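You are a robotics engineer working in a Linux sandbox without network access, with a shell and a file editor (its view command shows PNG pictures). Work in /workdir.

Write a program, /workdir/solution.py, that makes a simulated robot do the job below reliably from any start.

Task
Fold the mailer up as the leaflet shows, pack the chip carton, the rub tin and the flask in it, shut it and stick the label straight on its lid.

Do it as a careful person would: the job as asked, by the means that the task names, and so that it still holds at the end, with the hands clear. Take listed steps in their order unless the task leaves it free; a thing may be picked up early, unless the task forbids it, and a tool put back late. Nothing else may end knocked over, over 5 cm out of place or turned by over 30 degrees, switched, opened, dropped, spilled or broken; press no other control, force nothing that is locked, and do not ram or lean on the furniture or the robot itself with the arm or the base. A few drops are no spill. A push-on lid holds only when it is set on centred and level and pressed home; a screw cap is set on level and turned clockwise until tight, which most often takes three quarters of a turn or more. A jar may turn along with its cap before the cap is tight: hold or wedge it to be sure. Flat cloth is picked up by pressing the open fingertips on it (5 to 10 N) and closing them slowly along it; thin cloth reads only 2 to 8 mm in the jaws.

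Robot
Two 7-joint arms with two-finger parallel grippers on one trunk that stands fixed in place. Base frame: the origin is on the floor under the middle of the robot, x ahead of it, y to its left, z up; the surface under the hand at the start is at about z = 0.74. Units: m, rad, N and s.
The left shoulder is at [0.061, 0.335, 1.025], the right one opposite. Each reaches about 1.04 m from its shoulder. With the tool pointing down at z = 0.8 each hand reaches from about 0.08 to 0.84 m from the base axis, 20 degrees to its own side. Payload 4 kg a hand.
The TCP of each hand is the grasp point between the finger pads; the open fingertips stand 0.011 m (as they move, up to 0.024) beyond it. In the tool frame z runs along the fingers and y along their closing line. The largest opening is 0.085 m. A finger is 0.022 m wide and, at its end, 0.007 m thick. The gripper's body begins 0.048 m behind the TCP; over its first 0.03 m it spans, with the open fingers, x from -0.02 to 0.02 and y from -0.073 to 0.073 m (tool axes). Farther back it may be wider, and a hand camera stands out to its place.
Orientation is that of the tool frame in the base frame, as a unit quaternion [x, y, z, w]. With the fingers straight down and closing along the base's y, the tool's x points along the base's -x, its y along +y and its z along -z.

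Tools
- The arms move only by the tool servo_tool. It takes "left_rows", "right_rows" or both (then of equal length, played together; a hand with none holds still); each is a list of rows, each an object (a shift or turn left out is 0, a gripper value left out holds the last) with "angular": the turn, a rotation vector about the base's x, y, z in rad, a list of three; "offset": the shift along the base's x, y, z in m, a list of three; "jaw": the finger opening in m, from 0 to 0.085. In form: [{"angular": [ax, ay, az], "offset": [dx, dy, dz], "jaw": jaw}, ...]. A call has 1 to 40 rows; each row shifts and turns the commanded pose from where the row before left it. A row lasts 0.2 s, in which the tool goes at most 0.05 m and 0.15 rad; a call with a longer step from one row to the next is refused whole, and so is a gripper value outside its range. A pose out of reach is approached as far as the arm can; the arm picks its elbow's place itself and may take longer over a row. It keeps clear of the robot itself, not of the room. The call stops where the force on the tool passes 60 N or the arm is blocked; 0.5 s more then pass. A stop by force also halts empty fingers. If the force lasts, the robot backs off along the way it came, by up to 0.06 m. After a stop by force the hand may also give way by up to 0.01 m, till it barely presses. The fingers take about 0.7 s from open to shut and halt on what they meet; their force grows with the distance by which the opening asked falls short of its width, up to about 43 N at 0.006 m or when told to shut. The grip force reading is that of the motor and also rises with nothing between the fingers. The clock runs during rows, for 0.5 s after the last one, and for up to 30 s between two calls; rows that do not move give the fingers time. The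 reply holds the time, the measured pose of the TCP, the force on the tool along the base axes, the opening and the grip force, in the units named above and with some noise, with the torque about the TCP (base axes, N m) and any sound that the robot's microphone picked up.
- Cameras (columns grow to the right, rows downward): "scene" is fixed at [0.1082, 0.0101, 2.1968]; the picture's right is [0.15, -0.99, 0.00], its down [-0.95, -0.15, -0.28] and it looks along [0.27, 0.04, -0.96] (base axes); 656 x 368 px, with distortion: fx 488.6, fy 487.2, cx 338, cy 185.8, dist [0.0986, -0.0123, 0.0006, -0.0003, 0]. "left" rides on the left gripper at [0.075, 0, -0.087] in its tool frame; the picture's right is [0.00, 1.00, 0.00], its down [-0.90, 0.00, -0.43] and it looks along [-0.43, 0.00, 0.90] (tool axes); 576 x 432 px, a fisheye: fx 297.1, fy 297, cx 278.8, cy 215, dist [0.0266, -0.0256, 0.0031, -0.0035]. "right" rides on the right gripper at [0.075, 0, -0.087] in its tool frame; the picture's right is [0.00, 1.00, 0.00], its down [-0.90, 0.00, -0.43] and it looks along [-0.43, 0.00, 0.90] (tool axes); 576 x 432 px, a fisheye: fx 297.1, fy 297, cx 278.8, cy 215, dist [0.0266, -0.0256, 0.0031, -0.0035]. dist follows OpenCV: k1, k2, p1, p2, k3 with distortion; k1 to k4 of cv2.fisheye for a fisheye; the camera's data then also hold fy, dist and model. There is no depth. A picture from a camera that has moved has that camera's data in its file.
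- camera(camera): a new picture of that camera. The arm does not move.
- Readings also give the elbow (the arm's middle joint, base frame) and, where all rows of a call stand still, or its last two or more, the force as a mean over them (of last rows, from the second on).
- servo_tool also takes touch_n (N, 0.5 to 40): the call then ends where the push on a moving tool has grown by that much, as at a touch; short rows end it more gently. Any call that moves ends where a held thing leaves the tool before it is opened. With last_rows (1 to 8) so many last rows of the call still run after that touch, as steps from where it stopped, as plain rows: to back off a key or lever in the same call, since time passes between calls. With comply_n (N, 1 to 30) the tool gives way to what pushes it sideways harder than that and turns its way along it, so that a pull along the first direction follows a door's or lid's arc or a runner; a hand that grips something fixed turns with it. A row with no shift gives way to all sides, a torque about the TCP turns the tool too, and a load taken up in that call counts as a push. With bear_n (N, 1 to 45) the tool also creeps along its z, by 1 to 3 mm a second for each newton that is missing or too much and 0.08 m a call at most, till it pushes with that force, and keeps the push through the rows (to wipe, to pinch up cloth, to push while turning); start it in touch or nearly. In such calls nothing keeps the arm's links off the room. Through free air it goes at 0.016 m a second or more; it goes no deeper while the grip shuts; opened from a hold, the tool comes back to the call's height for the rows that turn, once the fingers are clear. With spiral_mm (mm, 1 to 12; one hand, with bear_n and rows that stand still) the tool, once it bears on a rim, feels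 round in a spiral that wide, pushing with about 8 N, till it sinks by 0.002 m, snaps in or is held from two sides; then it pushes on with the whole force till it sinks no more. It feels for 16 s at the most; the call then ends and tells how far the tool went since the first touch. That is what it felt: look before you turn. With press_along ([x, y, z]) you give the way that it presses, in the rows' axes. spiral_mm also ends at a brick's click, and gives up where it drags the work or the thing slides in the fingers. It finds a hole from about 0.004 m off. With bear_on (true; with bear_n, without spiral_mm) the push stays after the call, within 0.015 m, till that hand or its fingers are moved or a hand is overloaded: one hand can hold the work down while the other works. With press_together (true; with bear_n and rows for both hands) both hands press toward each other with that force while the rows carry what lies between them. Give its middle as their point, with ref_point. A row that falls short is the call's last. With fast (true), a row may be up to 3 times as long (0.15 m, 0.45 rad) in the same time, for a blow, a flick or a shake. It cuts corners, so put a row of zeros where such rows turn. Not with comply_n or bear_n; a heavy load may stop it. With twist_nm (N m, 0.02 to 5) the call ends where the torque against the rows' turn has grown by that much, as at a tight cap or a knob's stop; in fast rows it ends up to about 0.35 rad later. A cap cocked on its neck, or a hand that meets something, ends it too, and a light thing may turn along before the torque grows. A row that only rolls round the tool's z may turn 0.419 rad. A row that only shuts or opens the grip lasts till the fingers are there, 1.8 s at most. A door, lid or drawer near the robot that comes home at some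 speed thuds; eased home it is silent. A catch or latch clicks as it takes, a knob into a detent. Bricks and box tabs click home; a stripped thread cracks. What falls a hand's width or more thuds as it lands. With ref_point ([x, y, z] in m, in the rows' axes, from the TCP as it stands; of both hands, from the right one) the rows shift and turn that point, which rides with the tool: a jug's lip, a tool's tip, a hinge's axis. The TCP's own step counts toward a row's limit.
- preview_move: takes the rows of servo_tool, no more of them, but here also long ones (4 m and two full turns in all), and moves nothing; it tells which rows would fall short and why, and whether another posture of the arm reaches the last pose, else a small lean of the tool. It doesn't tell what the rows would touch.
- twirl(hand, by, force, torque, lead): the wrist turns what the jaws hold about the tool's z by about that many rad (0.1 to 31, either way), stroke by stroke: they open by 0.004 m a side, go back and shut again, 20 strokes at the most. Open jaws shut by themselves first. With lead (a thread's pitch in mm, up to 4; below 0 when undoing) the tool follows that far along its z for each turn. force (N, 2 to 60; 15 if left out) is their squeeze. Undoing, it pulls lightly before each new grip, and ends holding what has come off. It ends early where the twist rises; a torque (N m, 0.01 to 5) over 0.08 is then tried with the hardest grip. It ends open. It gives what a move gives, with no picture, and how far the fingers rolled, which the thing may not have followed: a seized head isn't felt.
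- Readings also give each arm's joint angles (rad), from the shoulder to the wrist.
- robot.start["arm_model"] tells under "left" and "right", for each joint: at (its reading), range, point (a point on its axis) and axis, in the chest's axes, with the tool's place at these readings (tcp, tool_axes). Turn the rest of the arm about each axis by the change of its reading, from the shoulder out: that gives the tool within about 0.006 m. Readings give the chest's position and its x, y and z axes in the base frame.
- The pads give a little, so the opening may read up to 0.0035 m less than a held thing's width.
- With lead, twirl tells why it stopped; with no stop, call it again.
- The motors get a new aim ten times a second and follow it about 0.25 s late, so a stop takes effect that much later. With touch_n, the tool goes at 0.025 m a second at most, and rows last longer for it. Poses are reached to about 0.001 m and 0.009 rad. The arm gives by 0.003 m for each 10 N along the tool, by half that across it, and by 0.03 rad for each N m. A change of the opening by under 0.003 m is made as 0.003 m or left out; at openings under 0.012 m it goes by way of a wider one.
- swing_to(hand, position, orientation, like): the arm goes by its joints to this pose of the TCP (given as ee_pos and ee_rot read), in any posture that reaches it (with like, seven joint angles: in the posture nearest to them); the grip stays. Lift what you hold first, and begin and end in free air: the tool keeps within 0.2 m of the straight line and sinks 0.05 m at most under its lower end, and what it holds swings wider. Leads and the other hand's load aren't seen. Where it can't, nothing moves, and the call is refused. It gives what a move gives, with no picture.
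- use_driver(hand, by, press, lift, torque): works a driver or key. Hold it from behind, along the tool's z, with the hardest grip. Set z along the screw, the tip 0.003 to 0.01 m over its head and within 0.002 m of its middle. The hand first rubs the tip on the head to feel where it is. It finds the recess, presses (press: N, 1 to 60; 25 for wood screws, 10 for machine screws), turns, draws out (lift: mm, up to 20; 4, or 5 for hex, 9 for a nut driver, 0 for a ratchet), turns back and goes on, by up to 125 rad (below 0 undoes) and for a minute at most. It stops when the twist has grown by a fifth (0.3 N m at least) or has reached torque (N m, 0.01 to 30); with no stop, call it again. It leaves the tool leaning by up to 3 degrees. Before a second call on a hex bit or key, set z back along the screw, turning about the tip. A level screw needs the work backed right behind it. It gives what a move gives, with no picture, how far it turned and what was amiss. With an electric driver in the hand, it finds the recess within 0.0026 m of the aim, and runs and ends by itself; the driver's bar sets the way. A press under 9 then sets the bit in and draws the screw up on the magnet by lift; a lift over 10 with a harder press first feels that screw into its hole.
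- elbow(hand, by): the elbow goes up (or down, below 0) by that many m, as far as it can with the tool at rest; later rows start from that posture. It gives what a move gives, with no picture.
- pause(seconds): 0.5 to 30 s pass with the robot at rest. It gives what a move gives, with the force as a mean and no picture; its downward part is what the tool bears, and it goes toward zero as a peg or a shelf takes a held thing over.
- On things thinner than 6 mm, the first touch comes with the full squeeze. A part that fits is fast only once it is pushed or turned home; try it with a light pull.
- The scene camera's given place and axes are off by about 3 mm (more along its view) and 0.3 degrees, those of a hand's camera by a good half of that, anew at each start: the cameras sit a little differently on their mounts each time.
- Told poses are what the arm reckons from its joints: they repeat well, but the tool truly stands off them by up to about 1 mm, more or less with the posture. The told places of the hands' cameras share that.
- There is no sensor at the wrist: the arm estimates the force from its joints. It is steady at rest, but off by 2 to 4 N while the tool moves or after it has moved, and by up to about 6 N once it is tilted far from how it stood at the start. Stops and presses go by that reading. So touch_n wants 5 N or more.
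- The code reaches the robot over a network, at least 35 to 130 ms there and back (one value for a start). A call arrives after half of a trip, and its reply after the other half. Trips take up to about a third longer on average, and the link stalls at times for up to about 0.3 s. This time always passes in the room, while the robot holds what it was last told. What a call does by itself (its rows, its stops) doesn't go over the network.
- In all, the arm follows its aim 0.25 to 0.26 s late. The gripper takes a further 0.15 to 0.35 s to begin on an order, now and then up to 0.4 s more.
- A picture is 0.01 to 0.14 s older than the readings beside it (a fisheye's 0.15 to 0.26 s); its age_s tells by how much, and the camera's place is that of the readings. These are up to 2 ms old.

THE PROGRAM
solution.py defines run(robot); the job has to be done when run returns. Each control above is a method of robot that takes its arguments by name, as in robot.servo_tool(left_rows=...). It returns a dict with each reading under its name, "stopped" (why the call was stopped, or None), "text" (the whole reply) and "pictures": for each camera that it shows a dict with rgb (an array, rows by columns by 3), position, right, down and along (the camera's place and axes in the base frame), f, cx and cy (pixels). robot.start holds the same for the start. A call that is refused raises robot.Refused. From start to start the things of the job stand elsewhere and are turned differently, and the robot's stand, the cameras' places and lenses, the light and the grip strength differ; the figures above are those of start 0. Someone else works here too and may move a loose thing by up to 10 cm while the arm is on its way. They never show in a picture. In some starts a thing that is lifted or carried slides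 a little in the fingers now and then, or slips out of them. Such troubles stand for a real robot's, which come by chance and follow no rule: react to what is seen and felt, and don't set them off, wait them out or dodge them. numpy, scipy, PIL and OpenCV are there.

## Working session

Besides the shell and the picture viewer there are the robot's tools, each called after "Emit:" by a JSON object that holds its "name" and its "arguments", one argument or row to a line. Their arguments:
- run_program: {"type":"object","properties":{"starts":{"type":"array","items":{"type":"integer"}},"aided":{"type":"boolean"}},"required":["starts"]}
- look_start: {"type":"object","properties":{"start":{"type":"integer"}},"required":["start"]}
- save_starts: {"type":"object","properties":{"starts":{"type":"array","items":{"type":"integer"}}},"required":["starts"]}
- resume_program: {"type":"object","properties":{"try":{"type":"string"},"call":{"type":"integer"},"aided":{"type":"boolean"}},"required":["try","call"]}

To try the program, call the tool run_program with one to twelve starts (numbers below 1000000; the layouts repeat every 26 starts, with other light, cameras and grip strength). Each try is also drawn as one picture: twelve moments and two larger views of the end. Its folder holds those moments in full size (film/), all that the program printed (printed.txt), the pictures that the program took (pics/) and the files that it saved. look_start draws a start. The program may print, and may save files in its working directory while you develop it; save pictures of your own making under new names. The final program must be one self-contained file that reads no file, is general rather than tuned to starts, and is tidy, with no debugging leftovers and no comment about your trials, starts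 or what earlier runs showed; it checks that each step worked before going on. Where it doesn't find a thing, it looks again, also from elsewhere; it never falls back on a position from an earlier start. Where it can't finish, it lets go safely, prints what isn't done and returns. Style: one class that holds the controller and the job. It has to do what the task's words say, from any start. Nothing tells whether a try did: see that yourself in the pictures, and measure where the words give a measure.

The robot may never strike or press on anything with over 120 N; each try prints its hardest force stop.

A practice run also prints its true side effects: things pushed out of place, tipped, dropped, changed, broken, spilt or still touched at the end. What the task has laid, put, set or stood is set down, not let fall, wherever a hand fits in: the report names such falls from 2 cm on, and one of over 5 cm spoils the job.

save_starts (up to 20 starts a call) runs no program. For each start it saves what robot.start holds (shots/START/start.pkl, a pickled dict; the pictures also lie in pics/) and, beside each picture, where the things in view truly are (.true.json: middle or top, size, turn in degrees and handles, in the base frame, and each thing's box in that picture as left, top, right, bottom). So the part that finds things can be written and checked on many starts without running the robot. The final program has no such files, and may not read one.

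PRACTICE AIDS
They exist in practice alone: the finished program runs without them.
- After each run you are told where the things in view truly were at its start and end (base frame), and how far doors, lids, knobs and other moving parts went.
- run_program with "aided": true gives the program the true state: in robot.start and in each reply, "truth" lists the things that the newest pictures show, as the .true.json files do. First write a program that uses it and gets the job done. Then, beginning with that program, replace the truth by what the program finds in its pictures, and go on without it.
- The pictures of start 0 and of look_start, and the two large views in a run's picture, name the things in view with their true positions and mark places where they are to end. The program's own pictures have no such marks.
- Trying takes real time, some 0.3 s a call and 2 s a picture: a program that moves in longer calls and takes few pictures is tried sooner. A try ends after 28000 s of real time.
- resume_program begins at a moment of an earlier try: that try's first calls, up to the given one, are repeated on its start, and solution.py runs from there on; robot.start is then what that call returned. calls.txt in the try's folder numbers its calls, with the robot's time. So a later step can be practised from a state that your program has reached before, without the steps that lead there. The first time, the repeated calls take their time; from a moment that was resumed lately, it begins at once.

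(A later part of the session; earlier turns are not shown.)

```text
truly, at the start (base frame, m): mailer middle [0.455, 0.067, 0.741], turned -79.0 degrees; chip carton middle [0.503, 0.451, 0.748], turned 164.0 degrees; mailer inside top [0.459, 0.067, 0.743], turned -79.0 degrees; rub tin middle [0.376, 0.437, 0.748], turned 38.0 degrees; flask middle [0.566, 0.342, 0.748], turned -32.0 degrees; label middle [0.492, -0.365, 0.815], turned -103.0 degrees; mailer front wall middle [0.362, 0.048, 0.741], turned to 0.0 degrees (shut 90.0, open 0.0); mailer right front ear middle [0.387, -0.071, 0.741], turned to -0.0 degrees (shut 90.0, open 0.0); mailer right outer wall middle [0.481, -0.065, 0.741], turned to -0.0 degrees (shut 90.0, open 0.0); mailer left inner wall middle [0.413, 0.274, 0.741], turned to 0.0 degrees (shut 90.0, open 0.0); mailer right wall top middle [0.489, -0.103, 0.741], turned to 0.0 degrees (shut 90.0, open 0.0); mailer left back ear middle [0.522, 0.204, 0.741], turned to 0.0 degrees (shut 90.0, open 0.0); mailer left wall top middle [0.421, 0.236, 0.741], turned to 0.0 degrees (shut 90.0, open 0.0); mailer left lid wing middle [0.616, 0.215, 0.741], turned to 0.0 degrees (shut 90.0, open 0.0); mailer left front ear middle [0.34, 0.167, 0.741], turned to -0.0 degrees (shut 90.0, open 0.0); mailer right inner wall middle [0.496, -0.14, 0.741], turned to 0.0 degrees (shut 90.0, open 0.0)
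truly, at the end (base frame, m): label middle [0.529, 0.074, 0.812], turned -91.0 degrees; mailer right wall top middle [0.529, 0.005, 0.813], turned to 82.3 degrees (shut 90.0, open 0.0); mailer left wall top middle [0.531, 0.195, 0.812], turned to 91.1 degrees (shut 90.0, open 0.0); label feeder middle [0.526, -0.373, 0.777], turned -103.0 degrees; mailer right outer wall middle [0.529, 0.001, 0.777], turned to 89.7 degrees (shut 90.0, open 0.0); mailer left outer wall middle [0.531, 0.198, 0.777], turned to 89.6 degrees (shut 90.0, open 0.0); mailer right inner wall middle [0.529, 0.008, 0.778], turned to 97.1 degrees (shut 90.0, open 0.0); mailer left inner wall middle [0.531, 0.191, 0.777], turned to 88.3 degrees (shut 90.0, open 0.0); mailer right lid wing middle [0.531, 0.016, 0.784], turned to 96.6 degrees (shut 90.0, open 0.0); mailer left lid wing middle [0.533, 0.184, 0.784], turned to 96.8 degrees (shut 90.0, open 0.0); mailer lid middle [0.531, 0.1, 0.81], turned to 91.5 degrees (shut 90.0, open 0.0); mailer front wall middle [0.471, 0.101, 0.777], turned to 89.4 degrees (shut 90.0, open 0.0); mailer back wall middle [0.589, 0.099, 0.777], turned to 90.8 degrees (shut 90.0, open 0.0)
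truly, parts that move: mailer front wall turns from 90 (shut) to 0 (open) degrees: 0 at the start, 0 to 160.2 on the way, 89.4 at the end; mailer right front ear turns from 90 (shut) to 0 (open) degrees: -0 at the start, -67.7 to 153.7 on the way, 89.5 at the end; mailer right outer wall turns from 90 (shut) to 0 (open) degrees: -0 at the start, -0.9 to 90.4 on the way, 89.7 at the end; mailer left inner wall turns from 90 (shut) to 0 (open) degrees: 0 at the start, 0 to 111.5 on the way, 88.3 at the end; mailer right wall top turns from 90 (shut) to 0 (open) degrees: 0 at the start, -0.9 to 83.5 on the way, 82.3 at the end; mailer left back ear turns from 90 (shut) to 0 (open) degrees: 0 at the start, -70.6 to 145 on the way, 89.5 at the end; mailer left wall top turns from 90 (shut) to 0 (open) degrees: 0 at the start, 0 to 93.5 on the way, 91.1 at the end; mailer left lid wing turns from 90 (shut) to 0 (open) degrees: 0 at the start, 0 to 166.7 on the way, 96.8 at the end

start 605: the program ran to its end; ended at 1241 s after 575 calls; force stops 0; side effects: none; picture: runs/080_start605/film.png
truly, at the start (base frame, m): mailer middle [0.442, -0.174, 0.741], turned -111.0 degrees; chip carton middle [0.55, 0.311, 0.748], turned 117.0 degrees; mailer inside top [0.446, -0.175, 0.743], turned -111.0 degrees; rub tin middle [0.454, 0.132, 0.748], turned 119.0 degrees; flask middle [0.615, 0.155, 0.748], turned -140.0 degrees; label middle [0.663, -0.434, 0.815], turned -125.0 degrees; mailer right back ear middle [0.485, -0.321, 0.741], turned to 0.0 degrees (shut 90.0, open 0.0); mailer back wall middle [0.53, -0.208, 0.741], turned to -0.0 degrees (shut 90.0, open 0.0); mailer right outer wall middle [0.393, -0.299, 0.741], turned to -0.0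 degrees (shut 90.0, open 0.0); mailer right wall top middle [0.379, -0.335, 0.741], turned to 0.0 degrees (shut 90.0, open 0.0); mailer left inner wall middle [0.519, 0.023, 0.741], turned to 0.0 degrees (shut 90.0, open 0.0); mailer right lid wing middle [0.575, -0.348, 0.741], turned to 0.0 degrees (shut 90.0, open 0.0); mailer lid middle [0.617, -0.242, 0.741], turned to -0.0 degrees (shut 90.0, open 0.0); mailer right inner wall middle [0.365, -0.37, 0.741], turned to 0.0 degrees (shut 90.0, open 0.0); mailer left wall top middle [0.505, -0.013, 0.741], turned to 0.0 degrees (shut 90.0, open 0.0); mailer right front ear middle [0.311, -0.253, 0.741], turned to -0.0 degrees (shut 90.0, open 0.0)
truly, at the end (base frame, m): label middle [0.529, 0.075, 0.812], turned -91.0 degrees; mailer left wall top middle [0.531, 0.196, 0.813], turned to 88.7 degrees (shut 90.0, open 0.0); mailer right wall top middle [0.528, 0.005, 0.813], turned to 84.5 degrees (shut 90.0, open 0.0); mailer left outer wall middle [0.532, 0.199, 0.777], turned to 89.6 degrees (shut 90.0, open 0.0); mailer right outer wall middle [0.528, 0.002, 0.777], turned to 89.6 degrees (shut 90.0, open 0.0); mailer left inner wall middle [0.531, 0.192, 0.778], turned to 90.7 degrees (shut 90.0, open 0.0); mailer right inner wall middle [0.528, 0.009, 0.778], turned to 94.9 degrees (shut 90.0, open 0.0); mailer right lid wing middle [0.53, 0.017, 0.784], turned to 96.5 degrees (shut 90.0, open 0.0); mailer lid middle [0.53, 0.101, 0.81], turned to 91.5 degrees (shut 90.0, open 0.0); mailer front wall middle [0.471, 0.102, 0.777], turned to 89.4 degrees (shut 90.0, open 0.0); mailer tuck flap middle [0.474, 0.101, 0.776], turned to 88.1 degrees (shut 90.0, open 0.0); mailer back wall middle [0.588, 0.1,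 0.777], turned to 90.8 degrees (shut 90.0, open 0.0); label feeder middle [0.692, -0.454, 0.777], turned -125.0 degrees
truly, parts that move: mailer right back ear turns from 90 (shut) to 0 (open) degrees: 0 at the start, -68.6 to 152.2 on the way, 89.5 at the end; mailer back wall turns from 90 (shut) to 0 (open) degrees: -0 at the start, -0 to 160.2 on the way, 90.8 at the end; mailer right outer wall turns from 90 (shut) to 0 (open) degrees: -0 at the start, -1.1 to 90.4 on the way, 89.6 at the end; mailer right wall top turns from 90 (shut) to 0 (open) degrees: 0 at the start, -1 to 86 on the way, 84.5 at the end; mailer left inner wall turns from 90 (shut) to 0 (open) degrees: 0 at the start, 0 to 109.6 on the way, 90.7 at the end; mailer right lid wing turns from 90 (shut) to 0 (open) degrees: 0 at the start, 0 to 166.3 on the way, 96.5 at the end; mailer lid turns from 90 (shut) to 0 (open) degrees: -0 at the start, -1.3 to 91.5 on the way, 91.5 at the end; mailer right inner wall turns from 90 (shut) to 0 (open) degrees: 0 at the start, 0 to 138.7 on the way, 94.9 at the end

start 606: the program ran to its end; ended at 1131 s after 532 calls; force stops 0; side effects: none; picture: runs/080_start606/film.png
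truly, at the start (base frame, m): mailer middle [0.512, 0.032, 0.741], turned -93.0 degrees; chip carton middle [0.442, 0.451, 0.748], turned -140.0 degrees; mailer inside top [0.516, 0.032, 0.743], turned -93.0 degrees; rub tin middle [0.571, 0.509, 0.748], turned 16.0 degrees; flask middle [0.676, 0.237, 0.748], turned 16.0 degrees; label middle [0.459, -0.294, 0.815], turned -82.0 degrees; mailer right front ear middle [0.413, -0.085, 0.741], turned to -0.0 degrees (shut 90.0, open 0.0); mailer right outer wall middle [0.505, -0.102, 0.741], turned to -0.0 degrees (shut 90.0, open 0.0); mailer right wall top middle [0.503, -0.141, 0.741], turned to 0.0 degrees (shut 90.0, open 0.0); mailer front wall middle [0.418, 0.037, 0.741], turned to 0.0 degrees (shut 90.0, open 0.0); mailer right inner wall middle [0.501, -0.179, 0.741], turned to 0.0 degrees (shut 90.0, open 0.0); mailer right back ear middle [0.599, -0.094, 0.741], turned to 0.0 degrees (shut 90.0, open 0.0); mailer back wall middle [0.607, 0.027, 0.741], turned to -0.0 degrees (shut 90.0, open 0.0); label feeder middle [0.494, -0.289, 0.777], turned -82.0 degrees; mailer left front ear middle [0.425, 0.158, 0.741], turned to -0.0 degrees (shut 90.0, open 0.0); mailer left outer wall middle [0.519, 0.166, 0.741], turned to -0.0 degrees (shut 90.0, open 0.0)
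truly, at the end (base frame, m): label middle [0.53, 0.073, 0.812], turned -90.0 degrees; label feeder middle [0.494, -0.289, 0.777], turned -82.0 degrees; mailer right wall top middle [0.53, 0.004, 0.813], turned to 78.6 degrees (shut 90.0, open 0.0); mailer left wall top middle [0.53, 0.194, 0.812], turned to 91.6 degrees (shut 90.0, open 0.0); mailer right outer wall middle [0.53, 0.0, 0.777], turned to 89.7 degrees (shut 90.0, open 0.0); mailer left outer wall middle [0.53, 0.197, 0.777], turned to 89.6 degrees (shut 90.0, open 0.0); mailer right inner wall middle [0.53, 0.007, 0.779], turned to 100.7 degrees (shut 90.0, open 0.0); mailer right lid wing middle [0.532, 0.015, 0.784], turned to 96.8 degrees (shut 90.0, open 0.0); mailer left inner wall middle [0.53, 0.19, 0.777], turned to 87.8 degrees (shut 90.0, open 0.0); mailer left lid wing middle [0.531, 0.184, 0.784], turned to 95.0 degrees (shut 90.0, open 0.0); mailer lid middle [0.53, 0.099, 0.81], turned to 91.5 degrees (shut 90.0, open 0.0); mailer front wall middle [0.47, 0.099, 0.777], turned to 89.4 degrees (shut 90.0, open 0.0); mailer tuck flap middle [0.474, 0.099, 0.776], turned to 88.1 degrees (shut 90.0, open 0.0); mailer back wall middle [0.588, 0.099, 0.777], turned to 90.8 degrees (shut 90.0, open 0.0)
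truly, parts that move: mailer right front ear turns from 90 (shut) to 0 (open) degrees: -0 at the start, -69.8 to 153.8 on the way, 89.5 at the end; mailer right outer wall turns from 90 (shut) to 0 (open) degrees: -0 at the start, -0.9 to 90.4 on the way, 89.7 at the end; mailer right wall top turns from 90 (shut) to 0 (open) degrees: 0 at the start, -0.9 to 80.3 on the way, 78.6 at the end; mailer front wall turns from 90 (shut) to 0 (open) degrees: 0 at the start, 0 to 160.7 on the way, 89.4 at the end; mailer right inner wall turns from 90 (shut) to 0 (open) degrees: 0 at the start, 0 to 138.8 on the way, 100.7 at the end; mailer right back ear turns from 90 (shut) to 0 (open) degrees: 0 at the start, -67.9 to 151.6 on the way, 89.5 at the end; mailer back wall turns from 90 (shut) to 0 (open) degrees: -0 at the start, -0 to 160.1 on the way, 90.8 at the end; mailer left front ear turns from 90 (shut) to 0 (open) degrees: -0 at the start, -69.8 to 153.8 on the way, 89.5 at the end

start 607: the program ran to its end; ended at 1248 s after 570 calls; force stops 0; side effects: none; picture: runs/080_start607/film.png
truly, at the start (base frame, m): mailer middle [0.371, 0.014, 0.741], turned -92.0 degrees; chip carton middle [0.377, 0.425, 0.748], turned -9.0 degrees; mailer inside top [0.375, 0.014, 0.743], turned -92.0 degrees; rub tin middle [0.531, 0.402, 0.748], turned 166.0 degrees; flask middle [0.634, 0.226, 0.748], turned -114.0 degrees; label middle [0.373, -0.331, 0.815], turned -89.0 degrees; mailer back wall middle [0.466, 0.011, 0.741], turned to -0.0 degrees (shut 90.0, open 0.0); mailer right back ear middle [0.461, -0.11, 0.741], turned to 0.0 degrees (shut 90.0, open 0.0); mailer lid middle [0.558, 0.008, 0.741], turned to -0.0 degrees (shut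 90.0, open 0.0); mailer right lid wing middle [0.555, -0.105, 0.741], turned to 0.0 degrees (shut 90.0, open 0.0); mailer right outer wall middle [0.367, -0.12, 0.741], turned to -0.0 degrees (shut 90.0, open 0.0); mailer left back ear middle [0.467, 0.132, 0.741], turned to 0.0 degrees (shut 90.0, open 0.0); mailer right wall top middle [0.366, -0.159, 0.741], turned to 0.0 degrees (shut 90.0, open 0.0); mailer left lid wing middle [0.562, 0.122, 0.741], turned to 0.0 degrees (shut 90.0, open 0.0); mailer front wall middle [0.277, 0.016, 0.741], turned to -0.0 degrees (shut 90.0, open 0.0); mailer tuck flap middle [0.648, 0.006, 0.741], turned to -0.0 degrees (shut 90.0, open 0.0)
truly, at the end (base frame, m): label middle [0.534, 0.074, 0.812], turned -91.0 degrees; label feeder middle [0.408, -0.33, 0.777], turned -89.0 degrees; mailer right wall top middle [0.531, 0.004, 0.813], turned to 89.9 degrees (shut 90.0, open 0.0); mailer left wall top middle [0.534, 0.195, 0.812], turned to 90.5 degrees (shut 90.0, open 0.0); mailer right outer wall middle [0.53, 0.001, 0.777], turned to 89.6 degrees (shut 90.0, open 0.0); mailer left outer wall middle [0.534, 0.198, 0.777], turned to 89.6 degrees (shut 90.0, open 0.0); mailer right inner wall middle [0.531, 0.008, 0.778], turned to 89.5 degrees (shut 90.0, open 0.0); mailer left inner wall middle [0.534, 0.191, 0.777], turned to 88.9 degrees (shut 90.0, open 0.0); mailer right lid wing middle [0.532, 0.016, 0.784], turned to 97.3 degrees (shut 90.0, open 0.0); mailer left lid wing middle [0.535, 0.183, 0.784], turned to 96.4 degrees (shut 90.0, open 0.0); mailer lid middle [0.533, 0.099, 0.81], turned to 91.5 degrees (shut 90.0, open 0.0); mailer front wall middle [0.473, 0.101, 0.777], turned to 89.4 degrees (shut 90.0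, open 0.0); mailer tuck flap middle [0.476, 0.1, 0.776], turned to 88.1 degrees (shut 90.0, open 0.0); mailer back wall middle [0.591, 0.098, 0.777], turned to 90.8 degrees (shut 90.0, open 0.0)
truly, parts that move: mailer back wall turns from 90 (shut) to 0 (open) degrees: -0 at the start, -0 to 158.4 on the way, 90.8 at the end; mailer right back ear turns from 90 (shut) to 0 (open) degrees: 0 at the start, -66.2 to 150.2 on the way, 89.5 at the end; mailer lid turns from 90 (shut) to 0 (open) degrees: -0 at the start, -1.2 to 91.5 on the way, 91.5 at the end; mailer right lid wing turns from 90 (shut) to 0 (open) degrees: 0 at the start, 0 to 167.8 on the way, 97.3 at the end; mailer right outer wall turns from 90 (shut) to 0 (open) degrees: -0 at the start, -1.2 to 90.3 on the way, 89.6 at the end; mailer left back ear turns from 90 (shut) to 0 (open) degrees: 0 at the start, -66.2 to 148.3 on the way, 89.5 at the end; mailer right wall top turns from 90 (shut) to 0 (open) degrees: 0 at the start, -0.9 to 98.5 on the way, 89.9 at the end; mailer left lid wing turns from 90 (shut) to 0 (open) degrees: 0 at the start, 0 to 166.1 on the way, 96.4 at the end
Trying to pack the chip carton: stopped in row 19 (left hand): the held thing left the tool; the commanded pose is now the measured one

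start 608: the program ran to its end; ended at 279 s after 117 calls; force stops 0; side effects: none; picture: runs/080_start608/film.png
truly, at the start (base frame, m): mailer middle [0.454, 0.075, 0.741], turned -116.0 degrees; chip carton middle [0.508, 0.464, 0.748], turned 92.0 degrees; mailer inside top [0.458, 0.073, 0.743], turned -116.0 degrees; rub tin middle [0.403, 0.467, 0.748], turned 129.0 degrees; flask middle [0.606, 0.438, 0.748], turned -115.0 degrees; label middle [0.504, -0.267, 0.815], turned -84.0 degrees; mailer right outer wall middle [0.395, -0.046, 0.741], turned to -0.0 degrees (shut 90.0, open 0.0); mailer right front ear middle [0.317, 0.007, 0.741], turned to -0.0 degrees (shut 90.0, open 0.0); mailer right wall top middle [0.378, -0.08, 0.741], turned to 0.0 degrees (shut 90.0, open 0.0); mailer right inner wall middle [0.361, -0.115, 0.741], turned to 0.0 degrees (shut 90.0, open 0.0); mailer front wall middle [0.37, 0.116, 0.741], turned to 0.0 degrees (shut 90.0, open 0.0); mailer right back ear middle [0.484, -0.076, 0.741], turned to 0.0 degrees (shut 90.0, open 0.0); mailer back wall middle [0.539, 0.033, 0.741], turned to -0.0 degrees (shut 90.0, open 0.0); mailer right lid wing middle [0.572, -0.11, 0.741], turned to 0.0 degrees (shut 90.0, open 0.0); mailer left front ear middle [0.425, 0.225, 0.741], turned to -0.0 degrees (shut 90.0, open 0.0); mailer left inner wall middle [0.548, 0.264, 0.741], turned to 0.0 degrees (shut 90.0, open 0.0)
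truly, at the end (base frame, m): mailer middle [0.448, 0.093, 0.741], turned -90.0 degrees; chip carton middle [0.508, 0.464, 0.748], turned 92.0 degrees; mailer inside top [0.452, 0.093, 0.743], turned -90.0 degrees; rub tin middle [0.403, 0.467, 0.748], turned 129.0 degrees; flask middle [0.606, 0.438, 0.748], turned -115.0 degrees; label middle [0.504, -0.267, 0.815], turned -84.0 degrees; mailer right outer wall middle [0.448, -0.041, 0.742], turned to 0.0 degrees (shut 90.0, open 0.0); mailer right wall top middle [0.449, -0.08, 0.742], turned to -0.0 degrees (shut 90.0, open 0.0); mailer right inner wall middle [0.449, -0.119, 0.742], turned to -0.0 degrees (shut 90.0, open 0.0); mailer right front ear middle [0.355, -0.029, 0.742], turned to 0.0 degrees (shut 90.0, open 0.0); mailer left inner wall middle [0.447, 0.304, 0.742], turned to -0.0 degrees (shut 90.0, open 0.0); mailer right back ear middle [0.541, -0.028, 0.742], turned to 0.9 degrees (shut 90.0, open 0.0); mailer left wall top middle [0.447, 0.265, 0.742], turned to -0.0 degrees (shut 90.0, open 0.0); mailer left outer wall middle [0.447, 0.227, 0.742], turned to 0.0 degrees (shut 90.0, open 0.0); mailer front wall middle [0.354, 0.092, 0.742], turned to 0.0 degrees (shut 90.0, open 0.0); mailer back wall middle [0.542, 0.093, 0.742], turned to 0.0 degrees (shut 90.0, open 0.0)
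truly, parts that move: mailer right outer wall turns from 90 (shut) to 0 (open) degrees: -0 at the start, -0 to -0 on the way, 0 at the end; mailer right front ear turns from 90 (shut) to 0 (open) degrees: -0 at the start, -0 to -0 on the way, 0 at the end; mailer right wall top turns from 90 (shut) to 0 (open) degrees: 0 at the start, 0 to 0 on the way, -0 at the end; mailer right inner wall turns from 90 (shut) to 0 (open) degrees: 0 at the start, 0 to 0 on the way, -0 at the end; mailer front wall turns from 90 (shut) to 0 (open) degrees: 0 at the start, 0 to 0 on the way, 0 at the end; mailer right back ear turns from 90 (shut) to 0 (open) degrees: 0 at the start, 0 to 1 on the way, 0.9 at the end; mailer back wall turns from 90 (shut) to 0 (open) degrees: -0 at the start, -0 to -0 on the way, 0 at the end; mailer right lid wing turns from 90 (shut) to 0 (open) degrees: 0 at the start, 0 to 0 on the way, 0 at the end
Stopped: couldn't crease the front wall. Not done: raise the front and back walls, close the left side, close the right side, pack the goods, shut the lid, stick the label on.

start 618: the program ran to its end; ended at 1228 s after 538 calls; force stops 0; side effects: none; picture: runs/080_start618/film.png
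truly, at the start (base frame, m): mailer middle [0.525, 0.121, 0.741], turned -11.0 degrees; chip carton middle [0.369, 0.475, 0.748], turned -160.0 degrees; mailer inside top [0.526, 0.125, 0.743], turned -11.0 degrees; rub tin middle [0.362, 0.324, 0.748], turned 67.0 degrees; flask middle [0.525, 0.553, 0.748], turned 104.0 degrees; label middle [0.551, -0.197, 0.815], turned -91.0 degrees; mailer tuck flap middle [0.578, 0.393, 0.741], turned to -0.0 degrees (shut 90.0, open 0.0); mailer left lid wing middle [0.449, 0.327, 0.741], turned to 0.0 degrees (shut 90.0, open 0.0); mailer lid middle [0.561, 0.305, 0.741], turned to -0.0 degrees (shut 90.0, open 0.0); mailer left front ear middle [0.389, 0.052, 0.741], turned to -0.0 degrees (shut 90.0, open 0.0); mailer right lid wing middle [0.672, 0.284, 0.741], turned to 0.0 degrees (shut 90.0, open 0.0); mailer left back ear middle [0.424, 0.235, 0.741], turned to 0.0 degrees (shut 90.0, open 0.0); mailer back wall middle [0.543, 0.214, 0.741], turned to -0.0 degrees (shut 90.0, open 0.0); mailer front wall middle [0.508, 0.029, 0.741], turned to 0.0 degrees (shut 90.0, open 0.0); mailer left outer wall middle [0.394, 0.146, 0.741], turned to -0.0 degrees (shut 90.0, open 0.0); mailer left wall top middle [0.356, 0.154, 0.741], turned to 0.0 degrees (shut 90.0, open 0.0)
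truly, at the end (base frame, m): mailer middle [0.528, 0.166, 0.741], turned -90.0 degrees; label middle [0.527, 0.14, 0.812], turned -89.0 degrees; label feeder middle [0.586, -0.198, 0.777], turned -91.0 degrees; mailer right wall top middle [0.528, 0.071, 0.813], turned to 89.8 degrees (shut 90.0, open 0.0); mailer left wall top middle [0.528, 0.262, 0.812], turned to 91.0 degrees (shut 90.0, open 0.0); mailer right outer wall middle [0.528, 0.068, 0.777], turned to 89.6 degrees (shut 90.0, open 0.0); mailer left outer wall middle [0.528, 0.265, 0.777], turned to 89.6 degrees (shut 90.0, open 0.0); mailer right inner wall middle [0.528, 0.075, 0.778], turned to 89.6 degrees (shut 90.0, open 0.0); mailer left inner wall middle [0.528, 0.258, 0.777], turned to 88.4 degrees (shut 90.0, open 0.0); mailer right lid wing middle [0.529, 0.082, 0.784], turned to 96.9 degrees (shut 90.0, open 0.0); mailer left lid wing middle [0.53, 0.25, 0.784], turned to 96.7 degrees (shut 90.0, open 0.0); mailer lid middle [0.528, 0.166, 0.81], turned to 91.5 degrees (shut 90.0, open 0.0); mailer front wall middle [0.469, 0.166, 0.777], turned to 89.4 degrees (shut 90.0, open 0.0); mailer tuck flap middle [0.472, 0.166, 0.776], turned to 88.1 degrees (shut 90.0, open 0.0); mailer back wall middle [0.586, 0.166, 0.777], turned to 90.8 degrees (shut 90.0, open 0.0)
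truly, parts that move: mailer tuck flap turns from 90 (shut) to 0 (open) degrees: -0 at the start, -0 to 114.6 on the way, 88.1 at the end; mailer left lid wing turns from 90 (shut) to 0 (open) degrees: 0 at the start, 0 to 166.5 on the way, 96.7 at the end; mailer lid turns from 90 (shut) to 0 (open) degrees: -0 at the start, -1.4 to 91.5 on the way, 91.5 at the end; mailer left front ear turns from 90 (shut) to 0 (open) degrees: -0 at the start, -63.8 to 150.6 on the way, 89.5 at the end; mailer right lid wing turns from 90 (shut) to 0 (open) degrees: 0 at the start, 0 to 167 on the way, 96.9 at the end; mailer left back ear turns from 90 (shut) to 0 (open) degrees: 0 at the start, -71.7 to 150.3 on the way, 89.5 at the end; mailer back wall turns from 90 (shut) to 0 (open) degrees: -0 at the start, -0 to 161 on the way, 90.8 at the end; mailer front wall turns from 90 (shut) to 0 (open) degrees: 0 at the start, 0 to 158.9 on the way, 89.4 at the end

start 619: the program ran to its end; ended at 1146 s after 527 calls; force stops 0; side effects: none; picture: runs/080_start619/film.png
truly, at the start (base frame, m): mailer middle [0.418, 0.033, 0.741], turned -102.0 degrees; chip carton middle [0.747, 0.308, 0.748], turned 159.0 degrees; mailer inside top [0.422, 0.033, 0.743], turned -102.0 degrees; rub tin middle [0.49, 0.402, 0.748], turned 150.0 degrees; flask middle [0.633, 0.218, 0.748], turned 173.0 degrees; label middle [0.619, -0.308, 0.815], turned -125.0 degrees; mailer left inner wall middle [0.461, 0.24, 0.741], turned to 0.0 degrees (shut 90.0, open 0.0); mailer left wall top middle [0.453, 0.203, 0.741], turned to 0.0 degrees (shut 90.0, open 0.0); mailer right back ear middle [0.485, -0.104, 0.741], turned to 0.0 degrees (shut 90.0, open 0.0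); mailer right outer wall middle [0.391, -0.098, 0.741], turned to -0.0 degrees (shut 90.0, open 0.0); mailer right wall top middle [0.383, -0.136, 0.741], turned to 0.0 degrees (shut 90.0, open 0.0); mailer right inner wall middle [0.375, -0.173, 0.741], turned to 0.0 degrees (shut 90.0, open 0.0); mailer left back ear middle [0.534, 0.133, 0.741], turned to 0.0 degrees (shut 90.0, open 0.0); mailer left outer wall middle [0.445, 0.165, 0.741], turned to -0.0 degrees (shut 90.0, open 0.0); mailer back wall middle [0.511, 0.014, 0.741], turned to -0.0 degrees (shut 90.0, open 0.0); mailer right lid wing middle [0.579, -0.116, 0.741], turned to 0.0 degrees (shut 90.0, open 0.0)
truly, at the end (base frame, m): mailer middle [0.539, 0.101, 0.741], turned -92.0 degrees; label middle [0.538, 0.074, 0.812], turned -91.0 degrees; mailer right wall top middle [0.536, 0.006, 0.813], turned to 89.4 degrees (shut 90.0, open 0.0); mailer left wall top middle [0.543, 0.196, 0.813], turned to 87.2 degrees (shut 90.0, open 0.0); label feeder middle [0.647, -0.329, 0.777], turned -125.0 degrees; mailer right outer wall middle [0.536, 0.002, 0.777], turned to 89.6 degrees (shut 90.0, open 0.0); mailer left outer wall middle [0.543, 0.199, 0.777], turned to 89.6 degrees (shut 90.0, open 0.0); mailer right inner wall middle [0.536, 0.009, 0.778], turned to 90.0 degrees (shut 90.0, open 0.0); mailer left inner wall middle [0.543, 0.192, 0.778], turned to 92.2 degrees (shut 90.0, open 0.0); mailer right lid wing middle [0.538, 0.017, 0.784], turned to 96.1 degrees (shut 90.0, open 0.0); mailer left lid wing middle [0.544, 0.185, 0.784], turned to 95.9 degrees (shut 90.0, open 0.0); mailer lid middle [0.54, 0.101, 0.81], turned to 91.5 degrees (shut 90.0, open 0.0); mailer front wall middle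 [0.48, 0.103, 0.777], turned to 89.4 degrees (shut 90.0, open 0.0); mailer tuck flap middle [0.483, 0.103, 0.776], turned to 88.1 degrees (shut 90.0, open 0.0); mailer back wall middle [0.598, 0.099, 0.777], turned to 90.8 degrees (shut 90.0, open 0.0); leaflet middle [0.896, -0.025, 0.873], turned -87.0 degrees
truly, parts that move: mailer left inner wall turns from 90 (shut) to 0 (open) degrees: 0 at the start, 0 to 113.1 on the way, 92.2 at the end; mailer left wall top turns from 90 (shut) to 0 (open) degrees: 0 at the start, -0.7 to 90.9 on the way, 87.2 at the end; mailer right back ear turns from 90 (shut) to 0 (open) degrees: 0 at the start, -67.3 to 151.3 on the way, 89.5 at the end; mailer right outer wall turns from 90 (shut) to 0 (open) degrees: -0 at the start, -2.3 to 90.3 on the way, 89.6 at the end; mailer right wall top turns from 90 (shut) to 0 (open) degrees: 0 at the start, -0.9 to 99.2 on the way, 89.4 at the end; mailer right inner wall turns from 90 (shut) to 0 (open) degrees: 0 at the start, 0 to 110.9 on the way, 90 at the end; mailer left back ear turns from 90 (shut) to 0 (open) degrees: 0 at the start, -67.3 to 148.3 on the way, 89.5 at the end; mailer left outer wall turns from 90 (shut) to 0 (open) degrees: -0 at the start, -0 to 90.3 on the way, 89.6 at the end

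start 621: the program ran to its end; ended at 1321 s after 610 calls; force stops 0; side effects: none; picture: runs/080_start621/film.png
truly, at the start (base frame, m): mailer middle [0.699, 0.047, 0.741], turned 93.0 degrees; chip carton middle [0.468, 0.3, 0.748], turned -174.0 degrees; mailer inside top [0.695, 0.046, 0.743], turned 93.0 degrees; rub tin middle [0.418, 0.184, 0.748], turned -128.0 degrees; flask middle [0.609, 0.376, 0.748], turned 97.0 degrees; label middle [0.572, -0.368, 0.815], turned -78.0 degrees; mailer left lid wing middle [0.518, -0.077, 0.741], turned to 0.0 degrees (shut 90.0, open 0.0); mailer left back ear middle [0.613, -0.08, 0.741], turned to 0.0 degrees (shut 90.0, open 0.0); label feeder middle [0.606, -0.361, 0.777], turned -78.0 degrees; mailer right lid wing middle [0.505, 0.149, 0.741], turned to 0.0 degrees (shut 90.0, open 0.0); mailer left inner wall middle [0.711, -0.164, 0.741], turned to 0.0 degrees (shut 90.0, open 0.0); mailer left wall top middle [0.708, -0.126, 0.741], turned to 0.0 degrees (shut 90.0, open 0.0); mailer lid middle [0.512, 0.036, 0.741], turned to -0.0 degrees (shut 90.0, open 0.0); mailer left outer wall middle [0.706, -0.087, 0.741], turned to -0.0 degrees (shut 90.0, open 0.0); mailer right back ear middle [0.599, 0.163, 0.741], turned to 0.0 degrees (shut 90.0, open 0.0); mailer tuck flap middle [0.423, 0.031, 0.741], turned to -0.0 degrees (shut 90.0, open 0.0)
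truly, at the end (base frame, m): label middle [0.53, 0.075, 0.812], turned -90.0 degrees; mailer right wall top middle [0.53, 0.003, 0.813], turned to 84.1 degrees (shut 90.0, open 0.0); mailer left wall top middle [0.53, 0.194, 0.813], turned to 83.1 degrees (shut 90.0, open 0.0); label feeder middle [0.606, -0.361, 0.777], turned -78.0 degrees; mailer right outer wall middle [0.53, 0.0, 0.777], turned to 89.6 degrees (shut 90.0, open 0.0); mailer left outer wall middle [0.53, 0.197, 0.777], turned to 89.7 degrees (shut 90.0, open 0.0); mailer right inner wall middle [0.53, 0.007, 0.778], turned to 95.3 degrees (shut 90.0, open 0.0); mailer left inner wall middle [0.53, 0.19, 0.778], turned to 96.2 degrees (shut 90.0, open 0.0); mailer right lid wing middle [0.532, 0.014, 0.784], turned to 95.4 degrees (shut 90.0, open 0.0); mailer left lid wing middle [0.532, 0.183, 0.784], turned to 95.8 degrees (shut 90.0, open 0.0); mailer lid middle [0.531, 0.098, 0.81], turned to 91.5 degrees (shut 90.0, open 0.0); mailer front wall middle [0.471, 0.098, 0.777], turned to 89.4 degrees (shut 90.0, open 0.0); mailer tuck flap middle [0.474, 0.098, 0.776], turned to 88.1 degrees (shut 90.0, open 0.0); mailer back wall middle [0.589, 0.098, 0.777], turned to 90.8 degrees (shut 90.0, open 0.0)
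truly, parts that move: mailer left lid wing turns from 90 (shut) to 0 (open) degrees: 0 at the start, 0 to 165 on the way, 95.8 at the end; mailer left back ear turns from 90 (shut) to 0 (open) degrees: 0 at the start, -67.6 to 142.4 on the way, 89.5 at the end; mailer right lid wing turns from 90 (shut) to 0 (open) degrees: 0 at the start, 0 to 164.4 on the way, 95.4 at the end; mailer left inner wall turns from 90 (shut) to 0 (open) degrees: 0 at the start, 0 to 111.3 on the way, 96.2 at the end; mailer left wall top turns from 90 (shut) to 0 (open) degrees: 0 at the start, -0.5 to 91.4 on the way, 83.1 at the end; mailer lid turns from 90 (shut) to 0 (open) degrees: -0 at the start, -1.7 to 91.5 on the way, 91.5 at the end; mailer left outer wall turns from 90 (shut) to 0 (open) degrees: -0 at the start, -0 to 90.3 on the way, 89.7 at the end; mailer right back ear turns from 90 (shut) to 0 (open) degrees: 0 at the start, -67.6 to 151 on the way, 89.5 at the end
Trying to pack the flask: stopped in row 10 (left hand): the held thing left the tool; the commanded pose is now the measured one

start 622: the program ran to its end; ended at 1175 s after 537 calls; force stops 0; side effects: none; picture: runs/080_start622/film.png
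truly, at the start (base frame, m): mailer middle [0.598, 0.056, 0.741], turned -169.0 degrees; chip carton middle [0.764, 0.301, 0.748], turned 3.0 degrees; mailer inside top [0.599, 0.052, 0.743], turned -169.0 degrees; rub tin middle [0.435, 0.407, 0.748], turned -94.0 degrees; flask middle [0.548, 0.309, 0.748], turned 123.0 degrees; label middle [0.663, -0.365, 0.815], turned -66.0 degrees; mailer right lid wing middle [0.522, -0.15, 0.741], turned to 0.0 degrees (shut 90.0, open 0.0); mailer right back ear middle [0.496, -0.058, 0.741], turned to 0.0 degrees (shut 90.0, open 0.0); mailer lid middle [0.633, -0.128, 0.741], turned to -0.0 degrees (shut 90.0, open 0.0); mailer right front ear middle [0.461, 0.125, 0.741], turned to -0.0 degrees (shut 90.0, open 0.0); mailer tuck flap middle [0.65, -0.216, 0.741], turned to -0.0 degrees (shut 90.0, open 0.0); mailer back wall middle [0.616, -0.037, 0.741], turned to -0.0 degrees (shut 90.0, open 0.0); mailer front wall middle [0.58, 0.149, 0.741], turned to 0.0 degrees (shut 90.0, open 0.0); mailer right outer wall middle [0.466, 0.031, 0.741], turned to -0.0 degrees (shut 90.0, open 0.0); mailer right wall top middle [0.428, 0.023, 0.741], turned to 0.0 degrees (shut 90.0, open 0.0); mailer right inner wall middle [0.391, 0.016, 0.741], turned to 0.0 degrees (shut 90.0, open 0.0)
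truly, at the end (base frame, m): mailer middle [0.533, 0.099, 0.741], turned -90.0 degrees; label middle [0.534, 0.073, 0.812], turned -90.0 degrees; mailer right wall top middle [0.533, 0.003, 0.813], turned to 89.6 degrees (shut 90.0, open 0.0); mailer left wall top middle [0.534, 0.194, 0.813], turned to 89.0 degrees (shut 90.0, open 0.0); mailer right outer wall middle [0.533, 0.0, 0.777], turned to 89.6 degrees (shut 90.0, open 0.0); mailer left outer wall middle [0.534, 0.197, 0.777], turned to 89.6 degrees (shut 90.0, open 0.0); mailer right inner wall middle [0.533, 0.007, 0.778], turned to 89.8 degrees (shut 90.0, open 0.0); mailer right lid wing middle [0.534, 0.013, 0.784], turned to 94.1 degrees (shut 90.0, open 0.0); mailer left inner wall middle [0.534, 0.19, 0.778], turned to 90.4 degrees (shut 90.0, open 0.0); mailer left lid wing middle [0.535, 0.183, 0.784], turned to 95.9 degrees (shut 90.0, open 0.0); label feeder middle [0.695, -0.351, 0.777], turned -66.0 degrees; mailer lid middle [0.534, 0.099, 0.81], turned to 91.5 degrees (shut 90.0, open 0.0); mailer front wall middle [0.474, 0.099, 0.777], turned to 89.4 degrees (shut 90.0, open 0.0); mailer tuck flap middle [0.477, 0.099, 0.776], turned to 88.1 degrees (shut 90.0, open 0.0); mailer back wall middle [0.592, 0.098, 0.777], turned to 90.8 degrees (shut 90.0, open 0.0)
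truly, parts that move: mailer right lid wing turns from 90 (shut) to 0 (open) degrees: 0 at the start, 0 to 161.7 on the way, 94.1 at the end; mailer right back ear turns from 90 (shut) to 0 (open) degrees: 0 at the start, -64.1 to 151.1 on the way, 89.5 at the end; mailer lid turns from 90 (shut) to 0 (open) degrees: -0 at the start, -1.4 to 91.5 on the way, 91.5 at the end; mailer right front ear turns from 90 (shut) to 0 (open) degrees: -0 at the start, -71 to 152.6 on the way, 89.5 at the end; mailer tuck flap turns from 90 (shut) to 0 (open) degrees: -0 at the start, -0.3 to 113.5 on the way, 88.1 at the end; mailer back wall turns from 90 (shut) to 0 (open) degrees: -0 at the start, -0 to 157.7 on the way, 90.8 at the end; mailer front wall turns from 90 (shut) to 0 (open) degrees: 0 at the start, 0 to 161.3 on the way, 89.4 at the end; mailer right outer wall turns from 90 (shut) to 0 (open) degrees: -0 at the start, -0.3 to 90.3 on the way, 89.6 at the end
```

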